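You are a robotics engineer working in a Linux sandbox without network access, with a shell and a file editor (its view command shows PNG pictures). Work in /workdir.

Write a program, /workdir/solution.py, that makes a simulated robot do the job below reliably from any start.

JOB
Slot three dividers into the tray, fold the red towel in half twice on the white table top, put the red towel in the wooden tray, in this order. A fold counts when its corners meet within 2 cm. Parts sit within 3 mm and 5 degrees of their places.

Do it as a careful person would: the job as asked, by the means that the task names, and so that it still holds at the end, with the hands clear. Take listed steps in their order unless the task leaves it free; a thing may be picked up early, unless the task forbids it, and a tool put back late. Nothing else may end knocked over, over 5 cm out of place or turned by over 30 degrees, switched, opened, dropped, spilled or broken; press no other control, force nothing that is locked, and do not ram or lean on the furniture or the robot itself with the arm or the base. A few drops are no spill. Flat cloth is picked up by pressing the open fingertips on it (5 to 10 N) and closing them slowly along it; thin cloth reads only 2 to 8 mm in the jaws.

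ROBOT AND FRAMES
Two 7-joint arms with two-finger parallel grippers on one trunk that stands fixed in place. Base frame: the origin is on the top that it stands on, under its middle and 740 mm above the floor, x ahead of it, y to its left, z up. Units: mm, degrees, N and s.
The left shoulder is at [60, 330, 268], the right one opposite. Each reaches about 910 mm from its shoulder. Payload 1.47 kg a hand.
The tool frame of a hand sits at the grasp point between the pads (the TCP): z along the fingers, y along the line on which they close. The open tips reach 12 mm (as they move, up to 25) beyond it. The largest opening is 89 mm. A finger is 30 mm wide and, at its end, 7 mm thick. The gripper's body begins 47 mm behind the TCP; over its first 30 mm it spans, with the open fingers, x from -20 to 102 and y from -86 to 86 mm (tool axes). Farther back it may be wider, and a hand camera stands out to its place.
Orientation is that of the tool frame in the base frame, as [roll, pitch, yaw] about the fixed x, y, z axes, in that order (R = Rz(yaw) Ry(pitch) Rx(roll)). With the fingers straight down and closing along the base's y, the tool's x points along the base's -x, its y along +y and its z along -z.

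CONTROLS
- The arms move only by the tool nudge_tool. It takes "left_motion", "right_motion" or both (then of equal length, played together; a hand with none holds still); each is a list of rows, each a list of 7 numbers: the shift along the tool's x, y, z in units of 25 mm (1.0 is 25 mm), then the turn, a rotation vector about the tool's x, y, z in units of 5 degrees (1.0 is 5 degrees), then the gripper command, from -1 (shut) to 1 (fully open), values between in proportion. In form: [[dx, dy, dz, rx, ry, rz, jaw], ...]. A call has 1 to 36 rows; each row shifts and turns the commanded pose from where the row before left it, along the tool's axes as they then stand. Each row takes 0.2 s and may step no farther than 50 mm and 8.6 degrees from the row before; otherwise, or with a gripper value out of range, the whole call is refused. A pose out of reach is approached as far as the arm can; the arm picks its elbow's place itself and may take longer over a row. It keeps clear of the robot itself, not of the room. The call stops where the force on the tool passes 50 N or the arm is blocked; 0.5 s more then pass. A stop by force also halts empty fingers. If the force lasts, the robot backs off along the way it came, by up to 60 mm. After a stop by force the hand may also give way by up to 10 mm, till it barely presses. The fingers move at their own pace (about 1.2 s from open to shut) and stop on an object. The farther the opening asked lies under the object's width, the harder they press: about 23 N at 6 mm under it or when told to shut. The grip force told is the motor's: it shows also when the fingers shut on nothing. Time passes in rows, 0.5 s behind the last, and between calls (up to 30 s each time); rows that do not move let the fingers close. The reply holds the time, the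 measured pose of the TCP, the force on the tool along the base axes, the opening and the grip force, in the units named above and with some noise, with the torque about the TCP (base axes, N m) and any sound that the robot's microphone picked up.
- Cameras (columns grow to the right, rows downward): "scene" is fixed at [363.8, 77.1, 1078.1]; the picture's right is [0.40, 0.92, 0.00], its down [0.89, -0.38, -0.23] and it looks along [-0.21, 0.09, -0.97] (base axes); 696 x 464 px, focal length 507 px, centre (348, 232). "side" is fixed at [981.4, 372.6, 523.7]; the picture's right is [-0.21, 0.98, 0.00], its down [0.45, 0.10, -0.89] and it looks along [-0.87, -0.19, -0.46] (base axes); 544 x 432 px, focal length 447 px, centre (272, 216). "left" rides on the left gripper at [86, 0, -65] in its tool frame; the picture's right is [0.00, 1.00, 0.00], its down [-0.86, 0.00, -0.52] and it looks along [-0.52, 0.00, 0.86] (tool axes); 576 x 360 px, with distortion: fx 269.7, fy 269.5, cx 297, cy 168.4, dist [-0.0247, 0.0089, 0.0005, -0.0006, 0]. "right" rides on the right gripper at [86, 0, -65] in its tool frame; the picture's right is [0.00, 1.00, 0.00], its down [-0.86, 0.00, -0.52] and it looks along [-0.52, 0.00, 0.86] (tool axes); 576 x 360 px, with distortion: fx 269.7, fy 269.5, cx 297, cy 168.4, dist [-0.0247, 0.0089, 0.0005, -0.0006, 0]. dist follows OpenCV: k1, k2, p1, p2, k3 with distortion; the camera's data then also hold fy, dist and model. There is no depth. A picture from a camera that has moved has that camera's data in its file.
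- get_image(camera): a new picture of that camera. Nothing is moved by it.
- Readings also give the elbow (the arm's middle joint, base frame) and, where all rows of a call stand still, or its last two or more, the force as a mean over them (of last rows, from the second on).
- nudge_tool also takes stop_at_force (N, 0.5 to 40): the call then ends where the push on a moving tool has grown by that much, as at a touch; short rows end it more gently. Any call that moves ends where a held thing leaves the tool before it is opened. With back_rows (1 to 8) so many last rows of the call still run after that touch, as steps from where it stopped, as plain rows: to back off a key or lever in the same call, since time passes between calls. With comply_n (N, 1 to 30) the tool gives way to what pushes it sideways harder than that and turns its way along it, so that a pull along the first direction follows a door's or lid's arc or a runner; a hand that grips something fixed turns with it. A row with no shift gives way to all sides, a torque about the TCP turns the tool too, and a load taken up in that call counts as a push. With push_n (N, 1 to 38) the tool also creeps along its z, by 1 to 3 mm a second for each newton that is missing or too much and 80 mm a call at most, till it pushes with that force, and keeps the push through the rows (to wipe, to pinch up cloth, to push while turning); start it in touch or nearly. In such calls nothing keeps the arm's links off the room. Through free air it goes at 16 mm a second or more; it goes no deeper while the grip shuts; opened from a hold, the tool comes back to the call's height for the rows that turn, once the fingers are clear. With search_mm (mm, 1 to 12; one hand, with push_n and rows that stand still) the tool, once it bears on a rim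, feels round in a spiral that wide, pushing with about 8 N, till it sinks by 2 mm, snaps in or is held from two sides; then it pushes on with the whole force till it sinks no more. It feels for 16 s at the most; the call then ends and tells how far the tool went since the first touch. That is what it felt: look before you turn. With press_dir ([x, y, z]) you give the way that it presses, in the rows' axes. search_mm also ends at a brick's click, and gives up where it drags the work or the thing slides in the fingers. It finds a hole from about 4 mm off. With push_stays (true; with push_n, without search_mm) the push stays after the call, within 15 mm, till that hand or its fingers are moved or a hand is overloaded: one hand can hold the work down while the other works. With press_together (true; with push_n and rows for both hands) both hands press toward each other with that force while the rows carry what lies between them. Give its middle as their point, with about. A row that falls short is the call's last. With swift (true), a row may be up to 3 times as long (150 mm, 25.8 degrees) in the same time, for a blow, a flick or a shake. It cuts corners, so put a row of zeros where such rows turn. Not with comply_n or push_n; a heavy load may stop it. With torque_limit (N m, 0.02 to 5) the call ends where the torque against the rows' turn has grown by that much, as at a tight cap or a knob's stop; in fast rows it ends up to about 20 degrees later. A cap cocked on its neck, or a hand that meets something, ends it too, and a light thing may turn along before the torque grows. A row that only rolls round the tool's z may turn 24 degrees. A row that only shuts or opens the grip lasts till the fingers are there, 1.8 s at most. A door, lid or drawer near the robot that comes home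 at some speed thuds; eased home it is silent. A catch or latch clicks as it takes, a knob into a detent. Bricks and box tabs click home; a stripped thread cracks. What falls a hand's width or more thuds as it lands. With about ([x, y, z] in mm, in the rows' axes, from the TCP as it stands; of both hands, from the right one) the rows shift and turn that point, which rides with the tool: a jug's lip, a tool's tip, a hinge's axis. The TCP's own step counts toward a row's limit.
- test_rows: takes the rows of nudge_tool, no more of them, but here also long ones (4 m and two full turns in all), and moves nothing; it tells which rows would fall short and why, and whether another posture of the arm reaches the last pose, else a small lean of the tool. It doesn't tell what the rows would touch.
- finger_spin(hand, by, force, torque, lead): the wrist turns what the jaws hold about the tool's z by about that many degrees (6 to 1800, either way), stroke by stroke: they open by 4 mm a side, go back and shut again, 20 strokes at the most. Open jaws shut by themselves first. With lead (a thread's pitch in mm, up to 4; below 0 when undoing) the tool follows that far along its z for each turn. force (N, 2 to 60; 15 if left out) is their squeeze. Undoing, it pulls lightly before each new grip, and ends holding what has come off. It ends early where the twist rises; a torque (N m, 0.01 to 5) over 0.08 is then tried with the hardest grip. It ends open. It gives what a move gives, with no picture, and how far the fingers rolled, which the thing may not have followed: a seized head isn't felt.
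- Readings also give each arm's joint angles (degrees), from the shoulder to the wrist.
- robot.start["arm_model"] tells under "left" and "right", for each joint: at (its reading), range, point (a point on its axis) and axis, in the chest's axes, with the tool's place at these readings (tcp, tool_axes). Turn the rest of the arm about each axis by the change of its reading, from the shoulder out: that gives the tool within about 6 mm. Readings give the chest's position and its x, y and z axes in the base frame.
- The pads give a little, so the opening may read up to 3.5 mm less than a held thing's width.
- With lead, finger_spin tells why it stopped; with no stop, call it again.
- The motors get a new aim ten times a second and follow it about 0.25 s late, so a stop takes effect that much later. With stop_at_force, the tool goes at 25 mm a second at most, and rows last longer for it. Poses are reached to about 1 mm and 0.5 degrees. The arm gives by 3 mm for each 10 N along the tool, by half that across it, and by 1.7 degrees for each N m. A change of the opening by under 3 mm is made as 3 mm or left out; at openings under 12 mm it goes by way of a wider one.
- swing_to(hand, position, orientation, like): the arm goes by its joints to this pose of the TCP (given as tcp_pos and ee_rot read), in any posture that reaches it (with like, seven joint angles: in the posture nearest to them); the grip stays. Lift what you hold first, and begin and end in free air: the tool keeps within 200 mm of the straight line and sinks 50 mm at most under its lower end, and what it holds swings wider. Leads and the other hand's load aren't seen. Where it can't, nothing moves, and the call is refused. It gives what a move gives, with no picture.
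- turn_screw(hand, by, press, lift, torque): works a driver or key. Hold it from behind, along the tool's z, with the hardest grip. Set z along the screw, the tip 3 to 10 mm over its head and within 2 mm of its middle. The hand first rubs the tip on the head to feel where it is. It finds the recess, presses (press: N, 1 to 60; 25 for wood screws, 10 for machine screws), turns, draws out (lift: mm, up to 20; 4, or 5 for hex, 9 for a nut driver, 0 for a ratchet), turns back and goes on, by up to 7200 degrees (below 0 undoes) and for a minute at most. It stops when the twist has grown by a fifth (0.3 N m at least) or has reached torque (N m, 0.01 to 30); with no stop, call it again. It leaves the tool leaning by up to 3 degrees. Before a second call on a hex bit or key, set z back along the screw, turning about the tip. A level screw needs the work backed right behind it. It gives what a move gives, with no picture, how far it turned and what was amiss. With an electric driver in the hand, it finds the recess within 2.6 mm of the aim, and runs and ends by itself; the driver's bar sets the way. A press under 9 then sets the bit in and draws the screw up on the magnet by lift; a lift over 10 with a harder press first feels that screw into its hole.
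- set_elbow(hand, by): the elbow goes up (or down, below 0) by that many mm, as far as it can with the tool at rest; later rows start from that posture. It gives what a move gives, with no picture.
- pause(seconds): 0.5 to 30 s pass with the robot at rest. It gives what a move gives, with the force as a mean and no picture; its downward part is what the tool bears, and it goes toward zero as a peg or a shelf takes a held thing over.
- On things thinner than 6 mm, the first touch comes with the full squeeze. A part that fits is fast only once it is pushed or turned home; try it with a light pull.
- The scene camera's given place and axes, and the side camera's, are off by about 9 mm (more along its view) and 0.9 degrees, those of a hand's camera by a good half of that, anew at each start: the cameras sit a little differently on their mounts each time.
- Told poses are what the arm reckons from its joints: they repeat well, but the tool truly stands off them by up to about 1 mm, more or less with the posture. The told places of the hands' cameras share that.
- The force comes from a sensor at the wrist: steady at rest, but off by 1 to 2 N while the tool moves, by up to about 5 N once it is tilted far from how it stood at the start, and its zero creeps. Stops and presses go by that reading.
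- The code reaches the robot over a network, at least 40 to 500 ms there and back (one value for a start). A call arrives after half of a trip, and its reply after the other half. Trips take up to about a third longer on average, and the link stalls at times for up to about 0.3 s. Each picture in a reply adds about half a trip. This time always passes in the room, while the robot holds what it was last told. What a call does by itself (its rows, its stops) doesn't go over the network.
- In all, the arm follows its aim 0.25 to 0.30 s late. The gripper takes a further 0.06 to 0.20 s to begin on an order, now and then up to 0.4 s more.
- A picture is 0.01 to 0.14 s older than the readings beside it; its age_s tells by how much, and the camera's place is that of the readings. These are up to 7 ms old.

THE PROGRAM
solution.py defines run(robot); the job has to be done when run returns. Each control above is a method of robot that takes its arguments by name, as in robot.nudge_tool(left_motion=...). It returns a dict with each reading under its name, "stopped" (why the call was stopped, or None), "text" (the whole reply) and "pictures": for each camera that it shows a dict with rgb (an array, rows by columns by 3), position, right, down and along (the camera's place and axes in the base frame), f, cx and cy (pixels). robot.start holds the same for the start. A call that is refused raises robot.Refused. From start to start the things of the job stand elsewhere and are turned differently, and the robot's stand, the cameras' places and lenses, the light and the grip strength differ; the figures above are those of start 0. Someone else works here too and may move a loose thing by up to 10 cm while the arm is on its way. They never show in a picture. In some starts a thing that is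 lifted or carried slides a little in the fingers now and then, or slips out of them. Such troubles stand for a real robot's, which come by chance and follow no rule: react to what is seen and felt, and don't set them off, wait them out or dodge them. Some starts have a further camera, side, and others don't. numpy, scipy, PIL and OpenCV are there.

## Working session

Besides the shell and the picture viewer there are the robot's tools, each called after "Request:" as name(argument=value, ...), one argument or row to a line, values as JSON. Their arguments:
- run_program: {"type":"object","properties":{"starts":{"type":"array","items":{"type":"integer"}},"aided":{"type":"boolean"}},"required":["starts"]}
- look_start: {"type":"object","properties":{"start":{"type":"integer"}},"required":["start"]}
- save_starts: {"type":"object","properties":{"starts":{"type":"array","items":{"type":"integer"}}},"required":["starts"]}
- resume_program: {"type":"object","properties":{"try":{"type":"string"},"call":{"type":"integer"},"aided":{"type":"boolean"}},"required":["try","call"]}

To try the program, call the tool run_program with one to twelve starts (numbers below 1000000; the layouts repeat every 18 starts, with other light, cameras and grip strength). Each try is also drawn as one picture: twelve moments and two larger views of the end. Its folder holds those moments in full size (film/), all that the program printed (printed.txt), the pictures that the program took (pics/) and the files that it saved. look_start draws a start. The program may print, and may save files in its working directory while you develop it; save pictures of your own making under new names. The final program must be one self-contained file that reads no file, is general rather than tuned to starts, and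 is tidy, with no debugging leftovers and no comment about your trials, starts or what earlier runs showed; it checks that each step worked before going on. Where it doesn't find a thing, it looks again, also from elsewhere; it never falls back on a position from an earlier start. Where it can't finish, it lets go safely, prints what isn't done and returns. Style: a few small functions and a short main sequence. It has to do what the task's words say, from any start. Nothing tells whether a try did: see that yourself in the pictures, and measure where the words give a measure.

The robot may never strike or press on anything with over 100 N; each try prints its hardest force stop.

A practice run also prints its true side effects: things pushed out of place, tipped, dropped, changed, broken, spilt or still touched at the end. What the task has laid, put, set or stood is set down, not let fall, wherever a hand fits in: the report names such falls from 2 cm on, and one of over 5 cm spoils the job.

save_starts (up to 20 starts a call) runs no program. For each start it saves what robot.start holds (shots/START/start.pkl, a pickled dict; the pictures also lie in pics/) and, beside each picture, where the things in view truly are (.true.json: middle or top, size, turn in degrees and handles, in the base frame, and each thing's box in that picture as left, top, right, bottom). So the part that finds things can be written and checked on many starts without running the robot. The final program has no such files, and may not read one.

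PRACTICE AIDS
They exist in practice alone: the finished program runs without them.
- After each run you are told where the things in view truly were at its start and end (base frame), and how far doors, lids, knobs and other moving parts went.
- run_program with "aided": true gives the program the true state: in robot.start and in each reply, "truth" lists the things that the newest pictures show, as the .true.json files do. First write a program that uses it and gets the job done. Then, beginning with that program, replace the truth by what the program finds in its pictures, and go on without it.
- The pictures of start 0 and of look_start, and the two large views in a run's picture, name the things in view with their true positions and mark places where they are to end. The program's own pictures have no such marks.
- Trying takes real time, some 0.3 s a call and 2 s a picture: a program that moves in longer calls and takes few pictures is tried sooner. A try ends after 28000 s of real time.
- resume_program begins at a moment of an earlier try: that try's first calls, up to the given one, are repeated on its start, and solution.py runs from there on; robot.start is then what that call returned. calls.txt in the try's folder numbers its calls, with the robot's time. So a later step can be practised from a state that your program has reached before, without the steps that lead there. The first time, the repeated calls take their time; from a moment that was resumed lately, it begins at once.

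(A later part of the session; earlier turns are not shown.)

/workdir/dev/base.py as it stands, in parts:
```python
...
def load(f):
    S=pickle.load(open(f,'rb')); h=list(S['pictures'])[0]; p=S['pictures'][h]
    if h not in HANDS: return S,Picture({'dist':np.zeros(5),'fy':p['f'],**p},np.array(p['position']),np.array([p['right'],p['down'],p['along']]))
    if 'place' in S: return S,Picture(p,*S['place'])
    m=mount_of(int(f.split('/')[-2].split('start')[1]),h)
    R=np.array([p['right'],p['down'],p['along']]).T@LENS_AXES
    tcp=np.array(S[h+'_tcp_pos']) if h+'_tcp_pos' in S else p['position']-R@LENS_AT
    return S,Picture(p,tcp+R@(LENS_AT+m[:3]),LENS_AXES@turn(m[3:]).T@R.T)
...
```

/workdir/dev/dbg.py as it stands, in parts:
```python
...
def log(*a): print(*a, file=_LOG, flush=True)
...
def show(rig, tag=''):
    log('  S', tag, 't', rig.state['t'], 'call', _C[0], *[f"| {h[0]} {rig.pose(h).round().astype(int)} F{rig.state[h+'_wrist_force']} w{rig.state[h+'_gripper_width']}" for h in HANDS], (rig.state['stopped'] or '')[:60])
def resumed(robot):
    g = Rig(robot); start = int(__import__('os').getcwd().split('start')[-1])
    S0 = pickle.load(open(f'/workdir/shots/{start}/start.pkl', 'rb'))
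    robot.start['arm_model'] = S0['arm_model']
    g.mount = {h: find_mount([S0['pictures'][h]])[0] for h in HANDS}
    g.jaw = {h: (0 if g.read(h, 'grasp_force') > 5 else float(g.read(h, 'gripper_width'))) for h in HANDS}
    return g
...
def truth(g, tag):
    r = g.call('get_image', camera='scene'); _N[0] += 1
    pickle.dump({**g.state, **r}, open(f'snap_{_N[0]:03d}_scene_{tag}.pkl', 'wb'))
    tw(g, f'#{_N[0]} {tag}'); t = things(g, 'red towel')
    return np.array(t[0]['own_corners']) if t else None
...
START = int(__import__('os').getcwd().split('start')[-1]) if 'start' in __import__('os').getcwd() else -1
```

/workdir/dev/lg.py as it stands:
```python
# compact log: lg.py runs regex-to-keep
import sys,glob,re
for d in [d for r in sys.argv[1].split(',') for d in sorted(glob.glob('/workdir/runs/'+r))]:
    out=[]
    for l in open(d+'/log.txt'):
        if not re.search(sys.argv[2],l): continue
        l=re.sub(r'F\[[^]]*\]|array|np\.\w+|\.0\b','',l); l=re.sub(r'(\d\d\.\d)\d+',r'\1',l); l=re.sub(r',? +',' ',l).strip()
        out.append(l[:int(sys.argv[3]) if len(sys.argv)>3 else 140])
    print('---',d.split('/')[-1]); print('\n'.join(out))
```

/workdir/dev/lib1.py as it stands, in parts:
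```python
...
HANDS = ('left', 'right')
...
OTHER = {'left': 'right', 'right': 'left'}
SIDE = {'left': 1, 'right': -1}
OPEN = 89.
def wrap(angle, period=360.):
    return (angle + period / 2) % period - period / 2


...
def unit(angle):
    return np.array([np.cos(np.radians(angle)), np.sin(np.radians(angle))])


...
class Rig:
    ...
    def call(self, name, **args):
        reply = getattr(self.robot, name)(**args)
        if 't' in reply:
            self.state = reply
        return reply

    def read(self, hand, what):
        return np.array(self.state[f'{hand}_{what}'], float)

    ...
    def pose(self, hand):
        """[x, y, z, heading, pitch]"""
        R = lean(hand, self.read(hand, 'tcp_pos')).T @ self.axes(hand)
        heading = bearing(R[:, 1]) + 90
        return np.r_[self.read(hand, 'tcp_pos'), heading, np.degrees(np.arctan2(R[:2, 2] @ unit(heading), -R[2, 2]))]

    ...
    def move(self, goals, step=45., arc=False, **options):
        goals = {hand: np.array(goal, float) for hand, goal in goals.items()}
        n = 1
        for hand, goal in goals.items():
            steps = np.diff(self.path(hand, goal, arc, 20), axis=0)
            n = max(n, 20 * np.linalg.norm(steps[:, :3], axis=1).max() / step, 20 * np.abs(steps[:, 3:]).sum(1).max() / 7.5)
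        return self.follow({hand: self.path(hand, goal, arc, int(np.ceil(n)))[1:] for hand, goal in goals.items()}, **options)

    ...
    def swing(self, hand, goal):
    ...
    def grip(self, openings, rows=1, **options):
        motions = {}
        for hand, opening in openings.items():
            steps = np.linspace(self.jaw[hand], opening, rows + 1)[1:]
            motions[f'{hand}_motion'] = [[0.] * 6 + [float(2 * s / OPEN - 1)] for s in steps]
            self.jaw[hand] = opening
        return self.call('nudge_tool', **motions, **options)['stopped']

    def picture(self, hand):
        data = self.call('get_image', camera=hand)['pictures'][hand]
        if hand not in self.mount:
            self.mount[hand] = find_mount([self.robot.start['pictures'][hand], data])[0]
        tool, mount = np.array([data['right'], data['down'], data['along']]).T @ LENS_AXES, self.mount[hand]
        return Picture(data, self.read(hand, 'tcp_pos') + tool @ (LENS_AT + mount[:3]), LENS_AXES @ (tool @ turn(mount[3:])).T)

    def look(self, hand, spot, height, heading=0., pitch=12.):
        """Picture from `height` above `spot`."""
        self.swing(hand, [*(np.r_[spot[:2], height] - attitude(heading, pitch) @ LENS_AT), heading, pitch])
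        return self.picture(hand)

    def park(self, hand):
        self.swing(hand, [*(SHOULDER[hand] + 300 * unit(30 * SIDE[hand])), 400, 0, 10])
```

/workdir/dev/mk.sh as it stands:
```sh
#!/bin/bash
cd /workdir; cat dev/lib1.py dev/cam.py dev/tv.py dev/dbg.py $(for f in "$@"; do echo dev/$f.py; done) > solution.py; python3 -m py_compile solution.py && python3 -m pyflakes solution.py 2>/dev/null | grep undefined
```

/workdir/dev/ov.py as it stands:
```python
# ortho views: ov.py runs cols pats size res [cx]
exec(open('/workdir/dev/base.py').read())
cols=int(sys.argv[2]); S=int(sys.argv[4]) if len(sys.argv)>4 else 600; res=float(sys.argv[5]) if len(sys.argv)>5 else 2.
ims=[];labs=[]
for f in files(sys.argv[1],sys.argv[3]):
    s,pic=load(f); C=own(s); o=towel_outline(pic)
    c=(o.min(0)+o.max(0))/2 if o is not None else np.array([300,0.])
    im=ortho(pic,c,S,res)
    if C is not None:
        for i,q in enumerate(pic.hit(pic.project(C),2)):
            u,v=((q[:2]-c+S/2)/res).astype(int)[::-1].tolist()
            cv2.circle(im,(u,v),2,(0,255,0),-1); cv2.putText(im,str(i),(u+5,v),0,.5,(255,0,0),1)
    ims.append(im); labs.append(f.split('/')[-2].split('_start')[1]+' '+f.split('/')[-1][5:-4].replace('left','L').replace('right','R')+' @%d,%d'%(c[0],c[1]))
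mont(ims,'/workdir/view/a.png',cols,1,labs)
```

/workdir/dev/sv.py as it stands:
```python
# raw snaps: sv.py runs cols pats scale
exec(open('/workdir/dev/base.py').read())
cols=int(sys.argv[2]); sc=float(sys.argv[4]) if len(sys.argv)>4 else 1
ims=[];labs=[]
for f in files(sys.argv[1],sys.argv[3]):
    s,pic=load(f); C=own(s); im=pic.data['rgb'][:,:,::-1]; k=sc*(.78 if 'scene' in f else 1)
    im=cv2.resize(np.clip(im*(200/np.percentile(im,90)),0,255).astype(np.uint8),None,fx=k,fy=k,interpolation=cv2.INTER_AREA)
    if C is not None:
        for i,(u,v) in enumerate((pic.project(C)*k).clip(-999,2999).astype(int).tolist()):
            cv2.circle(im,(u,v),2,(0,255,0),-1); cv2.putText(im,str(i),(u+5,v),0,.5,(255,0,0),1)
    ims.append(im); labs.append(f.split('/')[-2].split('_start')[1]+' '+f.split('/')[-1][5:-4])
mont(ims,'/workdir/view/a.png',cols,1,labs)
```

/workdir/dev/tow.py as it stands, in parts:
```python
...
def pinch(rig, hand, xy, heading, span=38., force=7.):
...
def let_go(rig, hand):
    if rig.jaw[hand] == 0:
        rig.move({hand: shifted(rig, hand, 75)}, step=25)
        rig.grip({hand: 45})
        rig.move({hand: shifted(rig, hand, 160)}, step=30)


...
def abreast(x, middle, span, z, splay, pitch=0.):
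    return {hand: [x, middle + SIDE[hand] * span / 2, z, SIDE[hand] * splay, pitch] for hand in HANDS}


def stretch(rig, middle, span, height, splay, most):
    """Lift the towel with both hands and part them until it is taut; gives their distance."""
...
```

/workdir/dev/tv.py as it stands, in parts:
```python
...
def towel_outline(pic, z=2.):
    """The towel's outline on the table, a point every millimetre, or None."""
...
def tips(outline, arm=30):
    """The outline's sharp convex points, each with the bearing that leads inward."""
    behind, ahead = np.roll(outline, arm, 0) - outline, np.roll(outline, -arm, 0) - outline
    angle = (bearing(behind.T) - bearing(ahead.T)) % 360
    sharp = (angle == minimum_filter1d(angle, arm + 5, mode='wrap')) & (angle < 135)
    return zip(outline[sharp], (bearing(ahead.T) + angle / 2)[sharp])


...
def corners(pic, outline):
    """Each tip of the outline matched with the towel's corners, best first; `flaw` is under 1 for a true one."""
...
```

View /workdir/view/a.png

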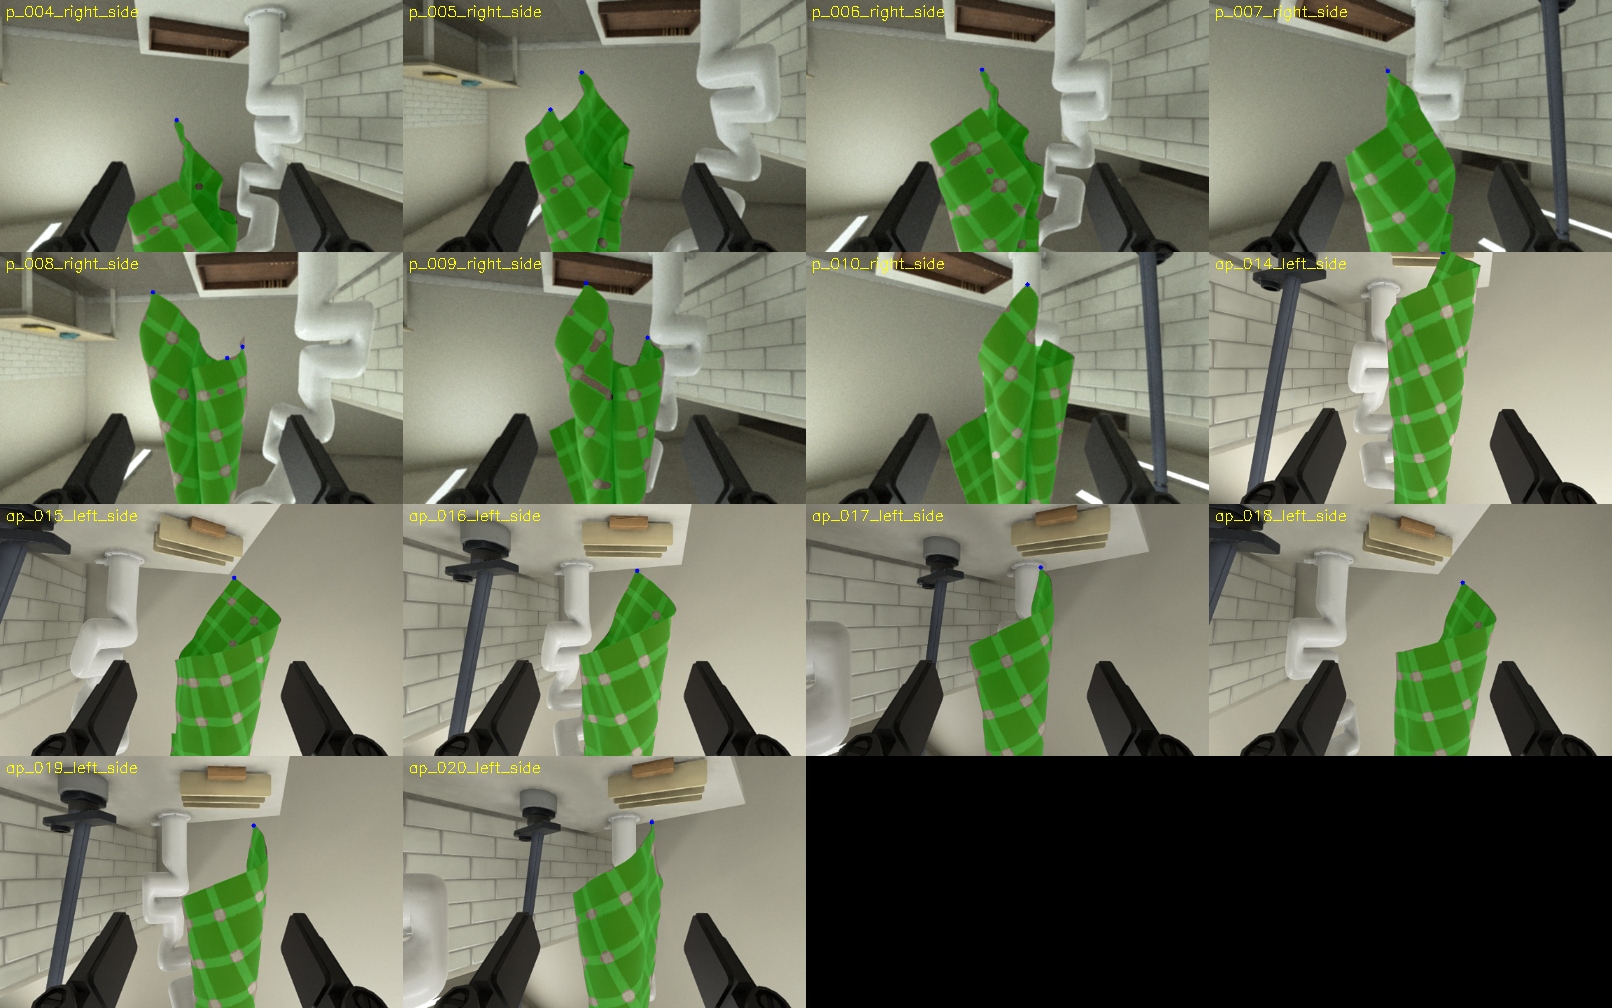

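```bash
cd /workdir && python3 dev/sv.py '027*' 3 laid 0.85; python3 dev/lg.py '027*' 'laid|stretch|taut' 200
```

```text
--- 027_start0
stretch 537.9 [0 0 0.2 0.2 0.4 0.6 1 1.8]
S taut t 128.8 call 71 | l [350 409 400 85 0] w1.5 | r [ 349 -129 400 -85 0] w2
T #22 laid t 140.4 call 78 ([[272 -137 136] [391 73 3] [270 421 127] [384 202 1]] 0.27 146)
T #23 laid t 140.4 call 79 ([[272 -137 136] [391 73 3] [270 421 127] [384 202 1]] 0.27 146)
T #24 laid t 140.4 call 80 ([[272 -137 136] [391 73 3] [270 421 127] [384 202 1]] 0.27 146)
--- 027_start1
stretch 546.4 [0.1 0 -0 0 0.2 0.2 0 0.3 0.6 1.2]
S taut t 109.9 call 73 | l [350 133 400 85 0] w1.5 | r [ 349 -414 401 -85 0] w1.9
T #22 laid t 120.2 call 80 ([[270 141 134] [401 -49 4] [267 -421 106] [354 -218 7]] 0.26 146)
T #23 laid t 120.2 call 81 ([[270 141 134] [401 -49 4] [267 -421 106] [354 -218 7]] 0.26 146)
T #24 laid t 120.2 call 82 ([[270 141 134] [401 -49 4] [267 -421 106] [354 -218 7]] 0.26 146)
--- 027_start3
stretch 546.4 [0.2 0.3 -0.1 0.3 0.1 0.4 0.8]
S taut t 107.5 call 62 | l [350 413 400 85 0] w1.6 | r [ 350 -134 401 -85 0] w1.6
T #19 laid t 118.6 call 69 ([[270 -138 123] [404 67 1] [270 421 123] [250 283 108]] 0.32 149)
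T #20 laid t 118.6 call 70 ([[270 -138 123] [404 67 1] [271 420 123] [251 282 108]] 0.32 149)
T #21 laid t 118.6 call 71 ([[270 -138 123] [404 67 1] [271 420 123] [251 282 108]] 0.32 149)
--- 027_start4
stretch 541.9 [0.2 0 0.2 0.4 0.5 0.8 1]
S taut t 109.3 call 62 | l [350 132 400 85 0] w1.6 | r [ 350 -410 399 -85 0] w1.9
T #19 laid t 120.7 call 69 ([[271 138 134] [246 -77 1] [271 -417 130] [368 -193 5]] 0.21 142)
T #20 laid t 120.7 call 70 ([[271 138 134] [246 -77 1] [271 -417 130] [368 -193 5]] 0.21 142)
T #21 laid t 120.7 call 71 ([[271 138 134] [246 -77 1] [271 -417 130] [368 -193 5]] 0.21 142)
--- 027_start6
stretch 534.8 [0 0 0.1 0.2 0.4 0.6 1 1.2]
S taut t 112 call 63 | l [350 127 400 85 0] w1.6 | r [ 350 -407 401 -85 0] w1.6
T #19 laid t 124.2 call 70 ([[271 139 131] [326 -53 2] [270 -423 118] [367 -233 3]] 0.24 152)
T #20 laid t 124.2 call 71 ([[271 139 131] [326 -53 2] [270 -423 118] [367 -233 3]] 0.24 152)
T #21 laid t 124.2 call 72 ([[271 139 131] [326 -53 2] [270 -423 118] [367 -233 3]] 0.24 152)
--- 027_start9
```

View /workdir/view/a.png

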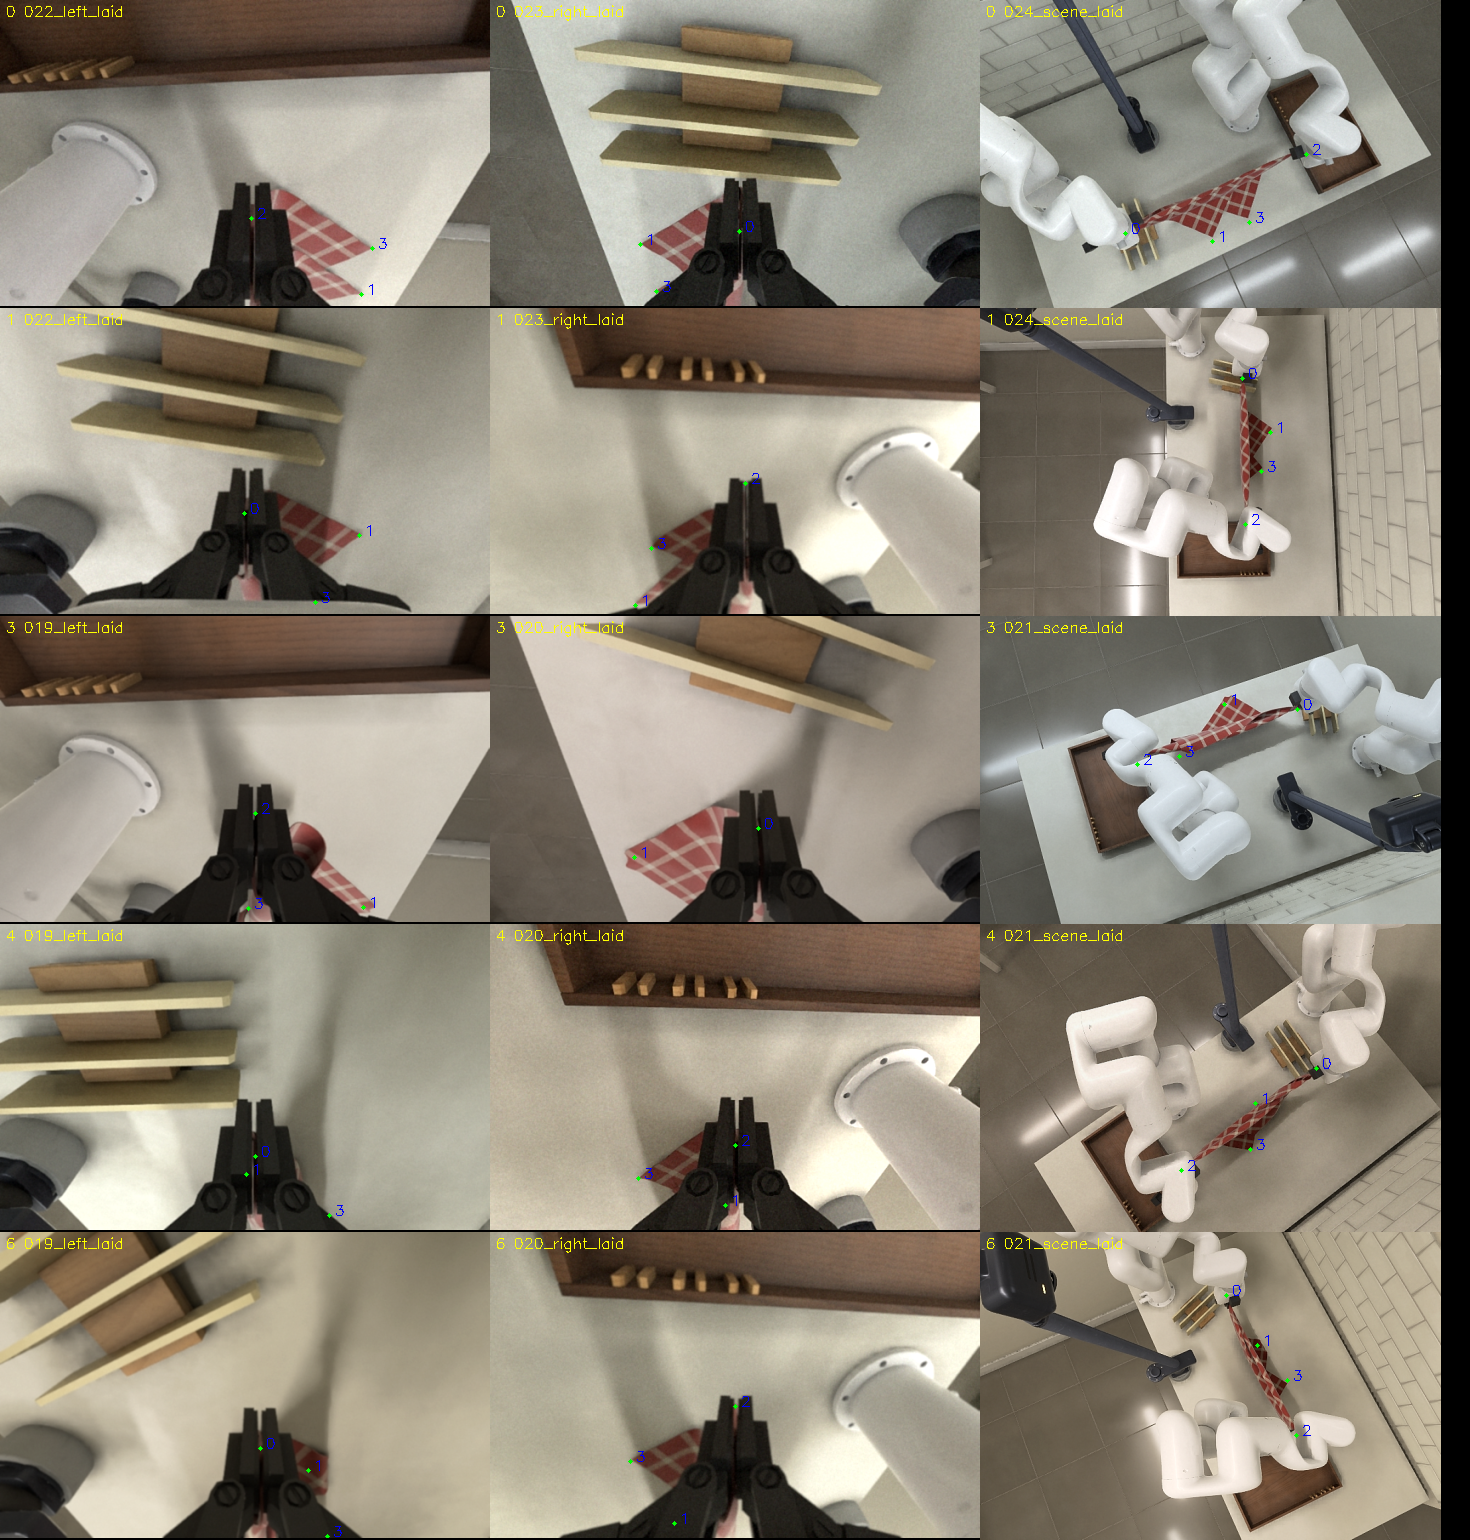

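```bash
cd /workdir && cat >> dev/tow.py <<'E'


def free_corner(rig, hand):
    """The tip that lies farthest out on the table beside a hand that holds the towel's diagonal, or None."""
    outline = towel_outline(rig.picture(hand))
    x, y = rig.pose(hand)[:2]
    near = [tip for tip, _ in (tips(outline) if outline is not None else []) if tip[0] > x + 40 and 110 < abs(tip[1] - y) < 265]
    return max(near, key=lambda tip: tip[0], default=None)


def find_corner(rig, hand, spot, radius=60.):
    rig.grip({hand: OPEN})
    pic = rig.look(hand, spot + [10, 0], 240, 0, 15)
    outline = towel_outline(pic)
    close = [c for c in (corners(pic, outline) if outline is not None else []) if np.linalg.norm(c.point - spot) < radius]
    log('close', [(c.point.round().tolist(), round(c.inward), c.name, c.hand, round(c.flaw, 2), round(c.gap)) for c in close])
    return close[0] if close and close[0].flaw < 1.1 else None


def pinch_corner(rig, hand, spot):
    for span, force in ((38, 7), (44, 9), (50, 10)):
        corner = find_corner(rig, hand, spot)
        if corner is None:
            return False
        spot = corner.point
        if pinch(rig, hand, spot + (max(19, corner.gap + 14) + span / 2) * unit(corner.inward), wrap(corner.inward + 180), span, force):
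            return True


def take_edge(rig, middle):
    spots = {hand: free_corner(rig, hand) for hand in HANDS}
    log('spots', spots)
    keeper = max(HANDS, key=lambda hand: 0 if spots[hand] is None else spots[hand][0])
    taker = OTHER[keeper]
    if spots[keeper] is None:
        return False
    rig.move({taker: [230, middle + SIDE[taker] * 130, 100, 85 * SIDE[taker], 0]}, step=20)
    let_go(rig, taker)
    return pinch_corner(rig, taker, spots[keeper])


def half_lay(rig, middle, splay):
    rig.move(abreast(350, middle, 200, 200, splay), step=20)
    span = stretch(rig, middle, 210, 490, splay, 300)
    rig.move(abreast(480, middle, span, 480, splay), step=15); rig.call('pause', seconds=3.); truth(rig, 'curtain')
    rig.move(abreast(250, middle, span, 235, splay), step=15)
    for hand in HANDS: rig.picture(hand, 'half')
    truth(rig, 'half'); show(rig, 'half')
    return span
E
cat > dev/x8.py <<'E'
@guarded
def run(robot):
    rig = resumed(robot); middle = 140 * (1 if START % 18 in (0, 3, 8, 9, 10, 13, 17) else -1)
    if not take_edge(rig, middle): return
    span = half_lay(rig, middle, 70)
    rig.move(abreast(190, middle, span - 30, 75, 70), step=15)
    rig.grip({hand: 45 for hand in HANDS})
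    rig.move(abreast(250, middle, 330, 230, 45))
    C = truth(rig, 'down'); C = C[np.argsort(-C[:, 0])[:2]]; C = C[np.argsort(-C[:, 1])]
    rig.park('right')
    if not pinch_corner(rig, 'left', C[0, :2]): return
    if not pinch_corner(rig, 'right', C[1, :2]): return
    half_lay(rig, middle, 70)
E
dev/mk.sh tow x8
```

```text
(no output)
```

Request:
resume_program(
  try="runs/027_start0",
  call=80,
  aided=true,
)

```text
start 0: the program ran to its end; ended at 172 s after 17 calls; force stops 0; side effects: lt towel is still touched; picture: runs/028_start0/film.png
truly, at the start (base frame, mm): tray divider middle [280.0, -180.0, 30.0], turned 178.0 degrees; tray divider middle [281.0, -140.0, 30.0], turned 178.0 degrees; tray divider middle [282.0, -100.0, 30.0], turned 178.0 degrees; red towel middle [234.0, 113.0, 22.0], its own corners [[336.0, 174.0, 1.0], [249.0, 229.0, 1.0], [83.0, 60.0, 1.0], [291.0, 15.0, 1.0]], 28% lying open; white table top top [100.0, 200.0, 0.0], turned 90.0 degrees; wooden tray top [274.0, 550.0, 6.0], turned 90.0 degrees; wooden tray middle [222.0, 550.0, 20.0], turned 90.0 degrees; slotted block middle [281.0, -140.0, 11.0], turned 178.0 degrees
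truly, at the end (base frame, mm): tray divider middle [280.0, -180.0, 30.0], turned 178.0 degrees; tray divider middle [281.0, -140.0, 30.0], turned 178.0 degrees; tray divider middle [282.0, -100.0, 30.0], turned 178.0 degrees; red towel middle [282.0, 97.0, 20.0], its own corners [[271.0, -137.0, 136.0], [403.0, 67.0, 5.0], [205.0, 261.0, 13.0], [383.0, 182.0, 1.0]], 30% lying open; white table top top [100.0, 200.0, 0.0], turned 90.0 degrees; wooden tray top [274.0, 550.0, 6.0], turned 90.0 degrees; slotted block middle [281.0, -140.0, 11.0], turned 178.0 degrees
```

```bash
cd /workdir && cut -c1-230 runs/028_start0/log.txt; python3 dev/ov.py '028*' 3 findcorner,freecorner 500 1
```

```text
  T #1 freecorner t 141.5 call 1 ([[272, -137, 136], [391, 73, 3], [270, 421, 127], [384, 202, 1]], 0.27, 146.0)
  T #2 freecorner t 141.5 call 2 ([[272, -137, 136], [391, 73, 3], [270, 421, 127], [384, 202, 1]], 0.27, 146.0)
spots {'left': array([371.8, 205.4]), 'right': array([387.6,  76. ])}
  T #3 findcorner t 153.3 call 9 ([[271, -137, 136], [397, 63, 3], [203, 270, 11], [376, 191, 1]], 0.29, 140.0)
close [([396.0, 62.0], -177, 1, 'left', 0.61, 2)]
  S pinched t 167.9 call 14 | l [357  61  56   3   0] F[-0.4, 0.4, 0.1] w0.0 | r [ 270 -125  130  -85    0] F[0.0, -0.3, 0.0] w2.0 
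  T #4 findcorner t 171.5 call 17 ([[271, -137, 136], [403, 67, 5], [205, 261, 13], [383, 182, 1]], 0.3, 140.0)
close [([399.0, 70.0], -166, 1, 'left', 1.25, 1)]
```

View /workdir/view/a.png

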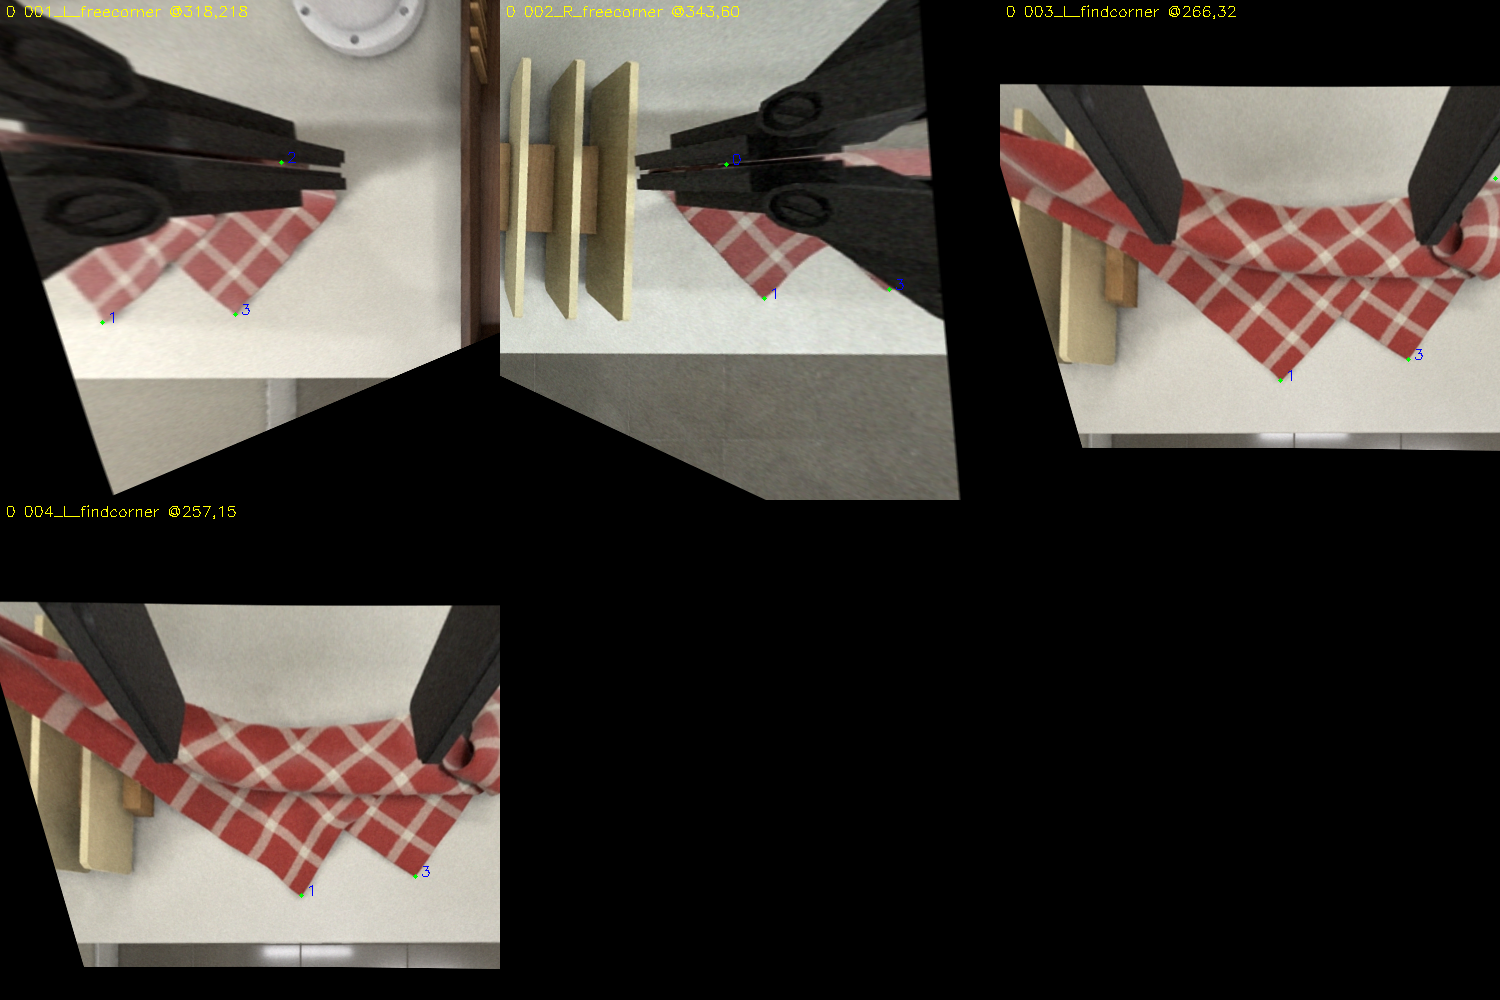

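```bash
cd /workdir && tail -22 runs/028_start0/calls.txt | cut -c1-250; python3 dev/lg.py '02[1-6]*' 'pinched' 110 | head -70
```

```text
76 139.4 s nudge_tool
77 140.4 s nudge_tool
78 140.7 s get_image
79 141.1 s get_image
80 141.5 s get_image
81 142.2 s get_image
82 142.7 s get_image
83 145.4 s nudge_tool
84 146.4 s nudge_tool
85 148.0 s nudge_tool
86 149.4 s nudge_tool
87 151.2 s nudge_tool
88 153.3 s swing_to
89 153.6 s get_image
90 156.2 s swing_to
91 158.1 s nudge_tool
92 160.7 s nudge_tool
93 166.5 s nudge_tool
94 167.9 s nudge_tool
95 170.1 s nudge_tool
96 171.5 s swing_to
97 171.8 s get_image
--- 021_start16
S pinched t 235.4 call 7 | l [406 -33 55 57 0] w2.5 | r [ 360 -330 429 0 10] w88.8
T #1 pinched t 235.4 call 8 ([[255 -105 20] [429 7 32] [534 -376 4] [233 -421 22]] 0.83 50)
S pinched t 249.8 call 14 | l [406 -33 54 57 0] w2.5 | r [ 501 -355 57 -33 0] w2.5
--- 022_start16
S pinched t 312.5 call 9 | l [360 330 430 0 10] w88.8 | r [ 359 -213 57 -2 0] w2
T #2 pinched t 312.5 call 10 ([[476 -45 21] [438 -24 9] [430 -388 12] [406 -381 1]] 0.44 54)
--- 023_start16

--- 024_start16

--- 025_start0
S pinched t 84.2 call 32 | l [ 253 -181 55 240 0] w30 | r [ 320 -479 400 0 10] w45.2
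S pinched t 179.2 call 47 | l [329 400 171 70 0] w30 | r [ 300 -110 57 -72 0] w36.4
S pinched t 289.4 call 77 | l [ 272 -207 56 219 0] w33.6 | r [ 320 -479 400 0 10] w45.2 stopped in row 2 (left
S pinched t 332.4 call 92 | l [330 401 171 70 0] w33.6 | r [ 320 -216 58 270 0] w4.1
S pinched t 399.7 call 122 | l [364 43 58 78 0] w2 | r [ 320 -480 400 0 10] w44.8
S pinched t 436.1 call 137 | l [328 401 171 70 0] w2 | r [292 155 56 84 0] w0
S pinched t 479.6 call 156 | l [329 401 172 70 0] w2 | r [301 122 55 60 0] w2.4
--- 025_start1
S pinched t 72.3 call 32 | l [320 480 400 0 10] w44.8 | r [346 30 56 -87 0] w2.7
S pinched t 113.7 call 52 | l [ 293 -321 55 -84 0] w4.2 | r [ 320 -480 400 0 10] w44.5
S pinched t 202 call 70 | l [320 480 400 0 10] w45.2 | r [262 230 55 123 0] w32.3
S pinched t 284.2 call 85 | l [295 212 57 99 0] w38 | r [ 330 -400 170 -70 0] w32.3
S pinched t 354.9 call 115 | l [320 480 400 0 10] w44.5 | r [277 264 56 150 0] w0
S pinched t 418.5 call 144 | l [320 480 400 0 10] w45.2 | r [340 33 56 63 0] w1.1
S pinched t 451.9 call 159 | l [349 32 56 102 0] w3.4 | r [ 328 -400 171 -70 0] w0
--- 025_start12
S pinched t 77.1 call 31 | l [320 480 400 0 10] w44.3 | r [316 38 57 54 0] w2.8
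S pinched t 132.4 call 50 | l [ 379 -251 54 270 -1] w3.7 | r [ 319 -480 400 0 10] w45.3
S pinched t 183.6 call 69 | l [320 480 400 0 10] w45.3 | r [298 196 60 132 0] w11.5
S pinched t 289.3 call 112 | l [ 289 -278 54 75 0] w1.2 | r [ 320 -480 400 0 10] w44.3
--- 025_start16
S pinched t 76 call 32 | l [320 480 400 0 10] w44.8 | r [340 34 55 -66 0] w5.6
S pinched t 126.2 call 51 | l [ 370 -180 55 81 0] w3.9 | r [ 320 -481 400 0 10] w45.6
S pinched t 165.1 call 65 | l [330 160 170 70 0] w3.9 | r [243 -96 57 78 0] w3.1
S pinched t 238.2 call 98 | l [ 346 -252 56 81 0] w0 | r [ 320 -480 400 0 10] w44.8
S pinched t 308.7 call 127 | l [ 348 -295 54 63 0] w2.5 | r [ 320 -480 400 0 10] w45.1
--- 025_start3
S pinched t 71.6 call 31 | l [264 219 57 84 0] w4.9 | r [ 330 -160 169 -70 0] w0.3
S pinched t 202 call 100 | l [320 480 400 0 10] w45.1 | r [370 226 55 -84 1] w8.1
S pinched t 243.2 call 118 | l [273 18 56 84 0] w2.4 | r [ 320 -480 400 0 10] w45.1
S pinched t 291.9 call 137 | l [320 480 400 0 10] w45.1 | r [377 207 54 -69 0] w7.3
S pinched t 329.7 call 151 | l [292 82 57 99 0] w2.4 | r [ 330 -160 169 -70 0] w6.8
S pinched t 383.9 call 183 | l [364 171 57 -9 0] w0 | r [ 320 -480 400 0 10] w88.8
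S pinched t 454.5 call 217 | l [ 353 -115 57 51 0] w0 | r [ 320 -480 400 0 10] w45.1
--- 025_start4
S pinched t 72.8 call 32 | l [319 480 400 0 10] w45.1 | r [340 -24 56 -78 0] w4.3
S pinched t 229.2 call 108 | l [ 281 -304 54 -66 0] w2.4 | r [ 320 -480 400 0 10] w44.9
S pinched t 272.9 call 126 | l [320 480 400 0 10] w44.4 | r [347 12 56 -81 0] w3.6
S pinched t 310.2 call 141 | l [ 343 -132 56 69 0] w2.4 | r [ 329 -400 170 -70 0] w3.6
S pinched t 382.9 call 181 | l [331 159 170 70 0] w2.4 | r [ 344 -144 57 -75 0] w2.4
--- 025_start6
S pinched t 75.8 call 32 | l [320 480 400 0 10] w44.9 | r [327 3 57 -87 0] w2.3
S pinched t 127.2 call 54 | l [ 339 -119 55 93 1] w0 | r [ 320 -480 400 0 10] w44.9
S pinched t 209.4 call 92 | l [ 259 -336 54 -48 0] w4.3 | r [ 320 -480 400 0 10] w44.9
S pinched t 255.5 call 110 | l [319 480 400 0 10] w45.2 | r [298 88 56 75 -1] w2.7
S pinched t 304.4 call 129 | l [ 312 -293 53 -72 0] w7 | r [ 320 -480 400 0 10] w45.2
S pinched t 351.6 call 147 | l [320 480 400 0 10] w45.2 | r [300 237 56 144 0] w2.7
S pinched t 397.4 call 162 | l [ 339 -106 55 -87 -1] w2.3 | r [ 331 -398 169 -70 0] w2.3
--- 025_start9
S pinched t 76.8 call 32 | l [298 8 56 -78 0] w1.5 | r [ 320 -480 400 0 10] w45.2
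S pinched t 139.3 call 55 | l [359 54 56 -90 0] w0.5 | r [ 320 -479 400 0 10] w88.8
S pinched t 220.8 call 89 | l [320 480 400 0 10] w44.8 | r [293 312 54 90 0] w3.2
S pinched t 272.8 call 107 | l [317 -51 57 87 0] w2.5 | r [ 320 -480 400 0 10] w44.5
S pinched t 321.1 call 126 | l [320 480 400 0 10] w44.8 | r [296 256 55 -72 0] w4.8
S pinched t 365 call 144 | l [276 20 57 -78 0] w3.2 | r [ 320 -480 400 0 10] w44.5
--- 026_start0

--- 026_start1
```

```bash
cd /workdir && cat > dev/x9.py <<'E'
@guarded
def run(robot):
    rig = resumed(robot); hand = 'left'
    xy = np.array([396., 62]) + 38 * unit(-177); heading = 3
    rig.jaw[hand] = 38
    rig.swing(hand, [*xy, 120, heading, 0])
    rig.move({hand: [*xy, 50, heading, 0]}, step=25)
    rig.move({hand: [*xy, 10, heading, 0]}, step=4, stop_at_force=4); show(rig, 'touch'); rig.picture(hand, 'p')
    for w in (38, 30, 22, 14, 0):
        rig.grip({hand: w}, 4, push_n=7); show(rig, str(w)); rig.picture(hand, 'p')
    rig.move({hand: [*xy, 60, heading, 0]}, step=12); show(rig, 'pinched'); rig.picture(hand, 'p')
E
dev/mk.sh tow x9
```

```text
(no output)
```

Request:
resume_program(
  try="runs/028_start0",
  call=89,
  aided=true,
)

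```text
start 0: the program ran to its end; ended at 175 s after 16 calls; force stops 0; side effects: lt towel is still touched; picture: runs/029_start0/film.png
truly, at the start (base frame, mm): tray divider middle [280.0, -180.0, 30.0], turned 178.0 degrees; tray divider middle [281.0, -140.0, 30.0], turned 178.0 degrees; tray divider middle [282.0, -100.0, 30.0], turned 178.0 degrees; red towel middle [234.0, 113.0, 22.0], its own corners [[336.0, 174.0, 1.0], [249.0, 229.0, 1.0], [83.0, 60.0, 1.0], [291.0, 15.0, 1.0]], 28% lying open; white table top top [100.0, 200.0, 0.0], turned 90.0 degrees; wooden tray top [274.0, 550.0, 6.0], turned 90.0 degrees; wooden tray middle [222.0, 550.0, 20.0], turned 90.0 degrees; slotted block middle [281.0, -140.0, 11.0], turned 178.0 degrees
truly, at the end (base frame, mm): tray divider middle [280.0, -180.0, 30.0], turned 178.0 degrees; tray divider middle [281.0, -140.0, 30.0], turned 178.0 degrees; tray divider middle [282.0, -100.0, 30.0], turned 178.0 degrees; red towel middle [282.0, 98.0, 20.0], its own corners [[271.0, -137.0, 136.0], [405.0, 62.0, 4.0], [204.0, 262.0, 13.0], [382.0, 182.0, 1.0]], 30% lying open; wooden tray top [274.0, 550.0, 6.0], turned 90.0 degrees; slotted block middle [281.0, -140.0, 11.0], turned 178.0 degrees
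```

```bash
cd /workdir && grep -v ' T ' runs/029_start0/log.txt | cut -c1-100; python3 dev/sv.py '029*' 4 _p 0.8
```

```text
  S touch t 159.2 call 3 | l [358  60  26   3   0] F[-0.4, 0.7, 1.2] w37.7 | r [ 270 -125  130  -85 
  S 38 t 161.2 call 5 | l [359  59  26   3   0] F[-1.5, 1.6, 6.5] w37.9 | r [ 270 -125  130  -85    
  S 30 t 164.1 call 7 | l [360  59  27   3   0] F[-1.3, 2.1, 8.7] w29.5 | r [ 270 -125  130  -85    
  S 22 t 166.7 call 9 | l [359  59  27   3   0] F[-0.7, 1.4, 6.6] w20.9 | r [ 270 -125  130  -85    
  S 14 t 169.5 call 11 | l [360  59  27   3   0] F[0.3, 0.8, 5.9] w12.7 | r [ 270 -125  130  -85    
  S 0 t 172.3 call 13 | l [359  59  26   3   0] F[-1.4, 0.0, 6.5] w0.0 | r [ 270 -125  130  -85    0
  S pinched t 174.1 call 15 | l [357  61  57   3   0] F[-0.3, 0.2, -0.2] w0.0 | r [ 270 -125  130  -
```

View /workdir/view/a.png

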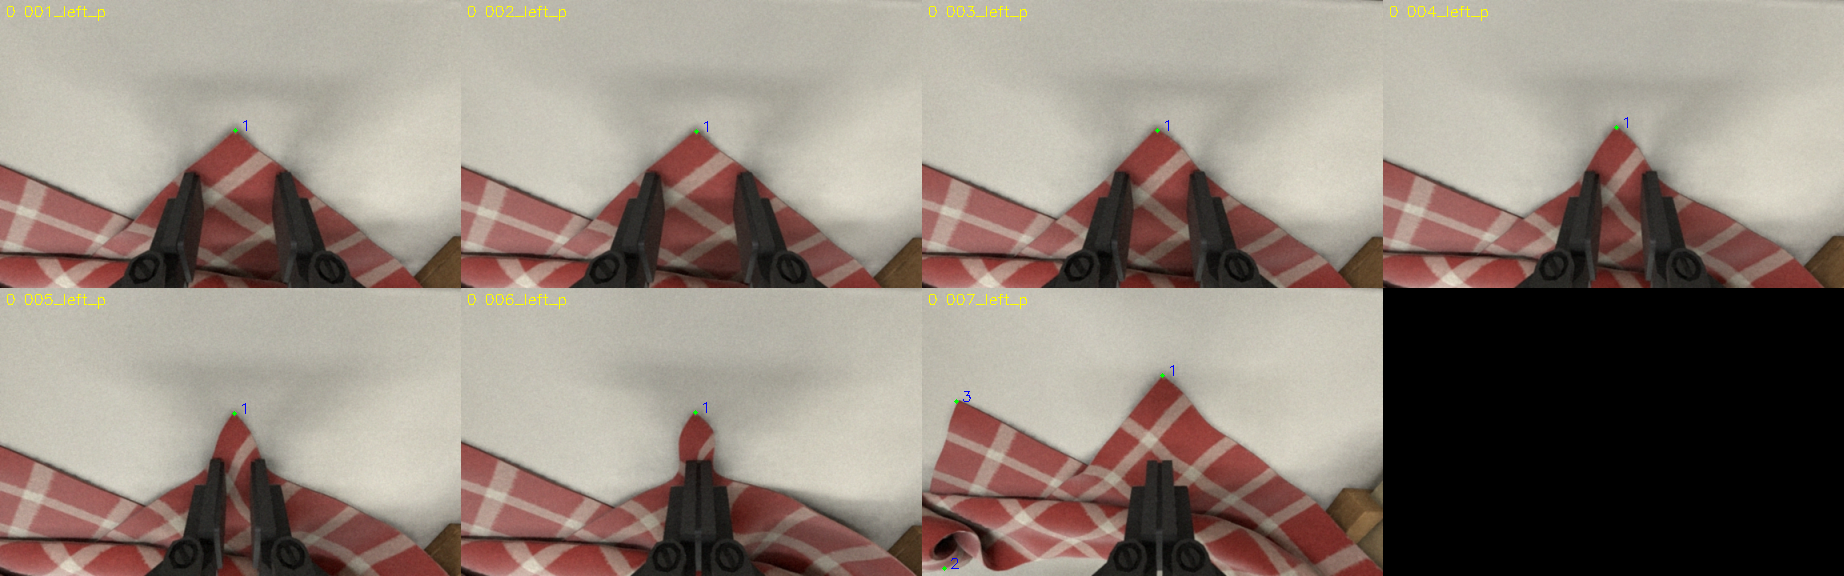

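```bash
cd /workdir && cat > dev/x9.py <<'E'
def trial(rig, hand, tip, inward, inset, span, force, rows, off=0., pitch=0.):
    xy = tip + inset * unit(inward); heading = wrap(inward + 180 + off)
    rig.jaw[hand] = span
    rig.swing(hand, [*xy, 120, heading, pitch])
    rig.move({hand: [*xy, 50, heading, pitch]}, step=25)
    rig.move({hand: [*xy, 10, heading, pitch]}, step=4, stop_at_force=4)
    rig.grip({hand: 0}, rows, push_n=force); rig.picture(hand, 'p')
    rig.move({hand: [*xy, 70, heading, pitch]}, step=12); rig.picture(hand, 'p')
    log('R', inset, span, force, rows, off, pitch, rig.read(hand, 'gripper_width'))
    rig.move({hand: [*xy, 30, heading, pitch]}, step=12)
    rig.grip({hand: 40}); rig.move({hand: [*xy, 110, heading, pitch]}, step=20); rig.picture(hand, 'p')
@guarded
def run(robot):
    rig = resumed(robot); hand = 'left'
    V = json.load(open('/workdir/dev/var.json'))
    trial(rig, hand, np.array([396., 62]), -177, *V)
    C = own_c = truth(rig, 'x')
    trial(rig, hand, C[3, :2], -168, *V)
E
dev/mk.sh tow x9; echo '[44,50,7,12]' > dev/var.json
```

```text
(no output)
```

Request:
resume_program(
  try="runs/028_start0",
  call=89,
  aided=true,
)

```text
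start 0: the program ran to its end; ended at 197 s after 23 calls; force stops 0; side effects: lt towel is still touched; picture: runs/030_start0/film.png
truly, at the start (base frame, mm): tray divider middle [280.0, -180.0, 30.0], turned 178.0 degrees; tray divider middle [281.0, -140.0, 30.0], turned 178.0 degrees; tray divider middle [282.0, -100.0, 30.0], turned 178.0 degrees; red towel middle [234.0, 113.0, 22.0], its own corners [[336.0, 174.0, 1.0], [249.0, 229.0, 1.0], [83.0, 60.0, 1.0], [291.0, 15.0, 1.0]], 28% lying open; white table top top [100.0, 200.0, 0.0], turned 90.0 degrees; wooden tray top [274.0, 550.0, 6.0], turned 90.0 degrees; wooden tray middle [222.0, 550.0, 20.0], turned 90.0 degrees; slotted block middle [281.0, -140.0, 11.0], turned 178.0 degrees
truly, at the end (base frame, mm): tray divider middle [280.0, -180.0, 30.0], turned 178.0 degrees; tray divider middle [281.0, -140.0, 30.0], turned 178.0 degrees; tray divider middle [282.0, -100.0, 30.0], turned 178.0 degrees; red towel middle [299.0, 99.0, 21.0], its own corners [[271.0, -137.0, 136.0], [427.0, 59.0, 9.0], [230.0, 269.0, 12.0], [393.0, 193.0, 1.0]], 30% lying open; white table top top [100.0, 200.0, 0.0], turned 90.0 degrees; wooden tray top [274.0, 550.0, 6.0], turned 90.0 degrees; slotted block middle [281.0, -140.0, 11.0], turned 178.0 degrees; wooden tray middle [222.0, 550.0, 20.0], turned 90.0 degrees
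```

```bash
cd /workdir && echo '[38,38,7,12,0,-20]' > dev/var.json
```

```text
(no output)
```

Request:
resume_program(
  try="runs/028_start0",
  call=89,
  aided=true,
)

```text
start 0: the program ran to its end; ended at 196 s after 23 calls; force stops 0; side effects: lt towel is still touched; picture: runs/031_start0/film.png
truly, at the start (base frame, mm): tray divider middle [280.0, -180.0, 30.0], turned 178.0 degrees; tray divider middle [281.0, -140.0, 30.0], turned 178.0 degrees; tray divider middle [282.0, -100.0, 30.0], turned 178.0 degrees; red towel middle [234.0, 113.0, 22.0], its own corners [[336.0, 174.0, 1.0], [249.0, 229.0, 1.0], [83.0, 60.0, 1.0], [291.0, 15.0, 1.0]], 28% lying open; white table top top [100.0, 200.0, 0.0], turned 90.0 degrees; wooden tray top [274.0, 550.0, 6.0], turned 90.0 degrees; wooden tray middle [222.0, 550.0, 20.0], turned 90.0 degrees; slotted block middle [281.0, -140.0, 11.0], turned 178.0 degrees
truly, at the end (base frame, mm): tray divider middle [280.0, -180.0, 30.0], turned 178.0 degrees; tray divider middle [281.0, -140.0, 30.0], turned 178.0 degrees; tray divider middle [282.0, -100.0, 30.0], turned 178.0 degrees; red towel middle [295.0, 98.0, 21.0], its own corners [[271.0, -137.0, 136.0], [421.0, 60.0, 7.0], [220.0, 265.0, 12.0], [388.0, 192.0, 1.0]], 31% lying open; white table top top [100.0, 200.0, 0.0], turned 90.0 degrees; wooden tray top [274.0, 550.0, 6.0], turned 90.0 degrees; slotted block middle [281.0, -140.0, 11.0], turned 178.0 degrees; wooden tray middle [222.0, 550.0, 20.0], turned 90.0 degrees
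```

```bash
cd /workdir && echo '[42,38,7,12,45,0]' > dev/var.json
```

```text
(no output)
```

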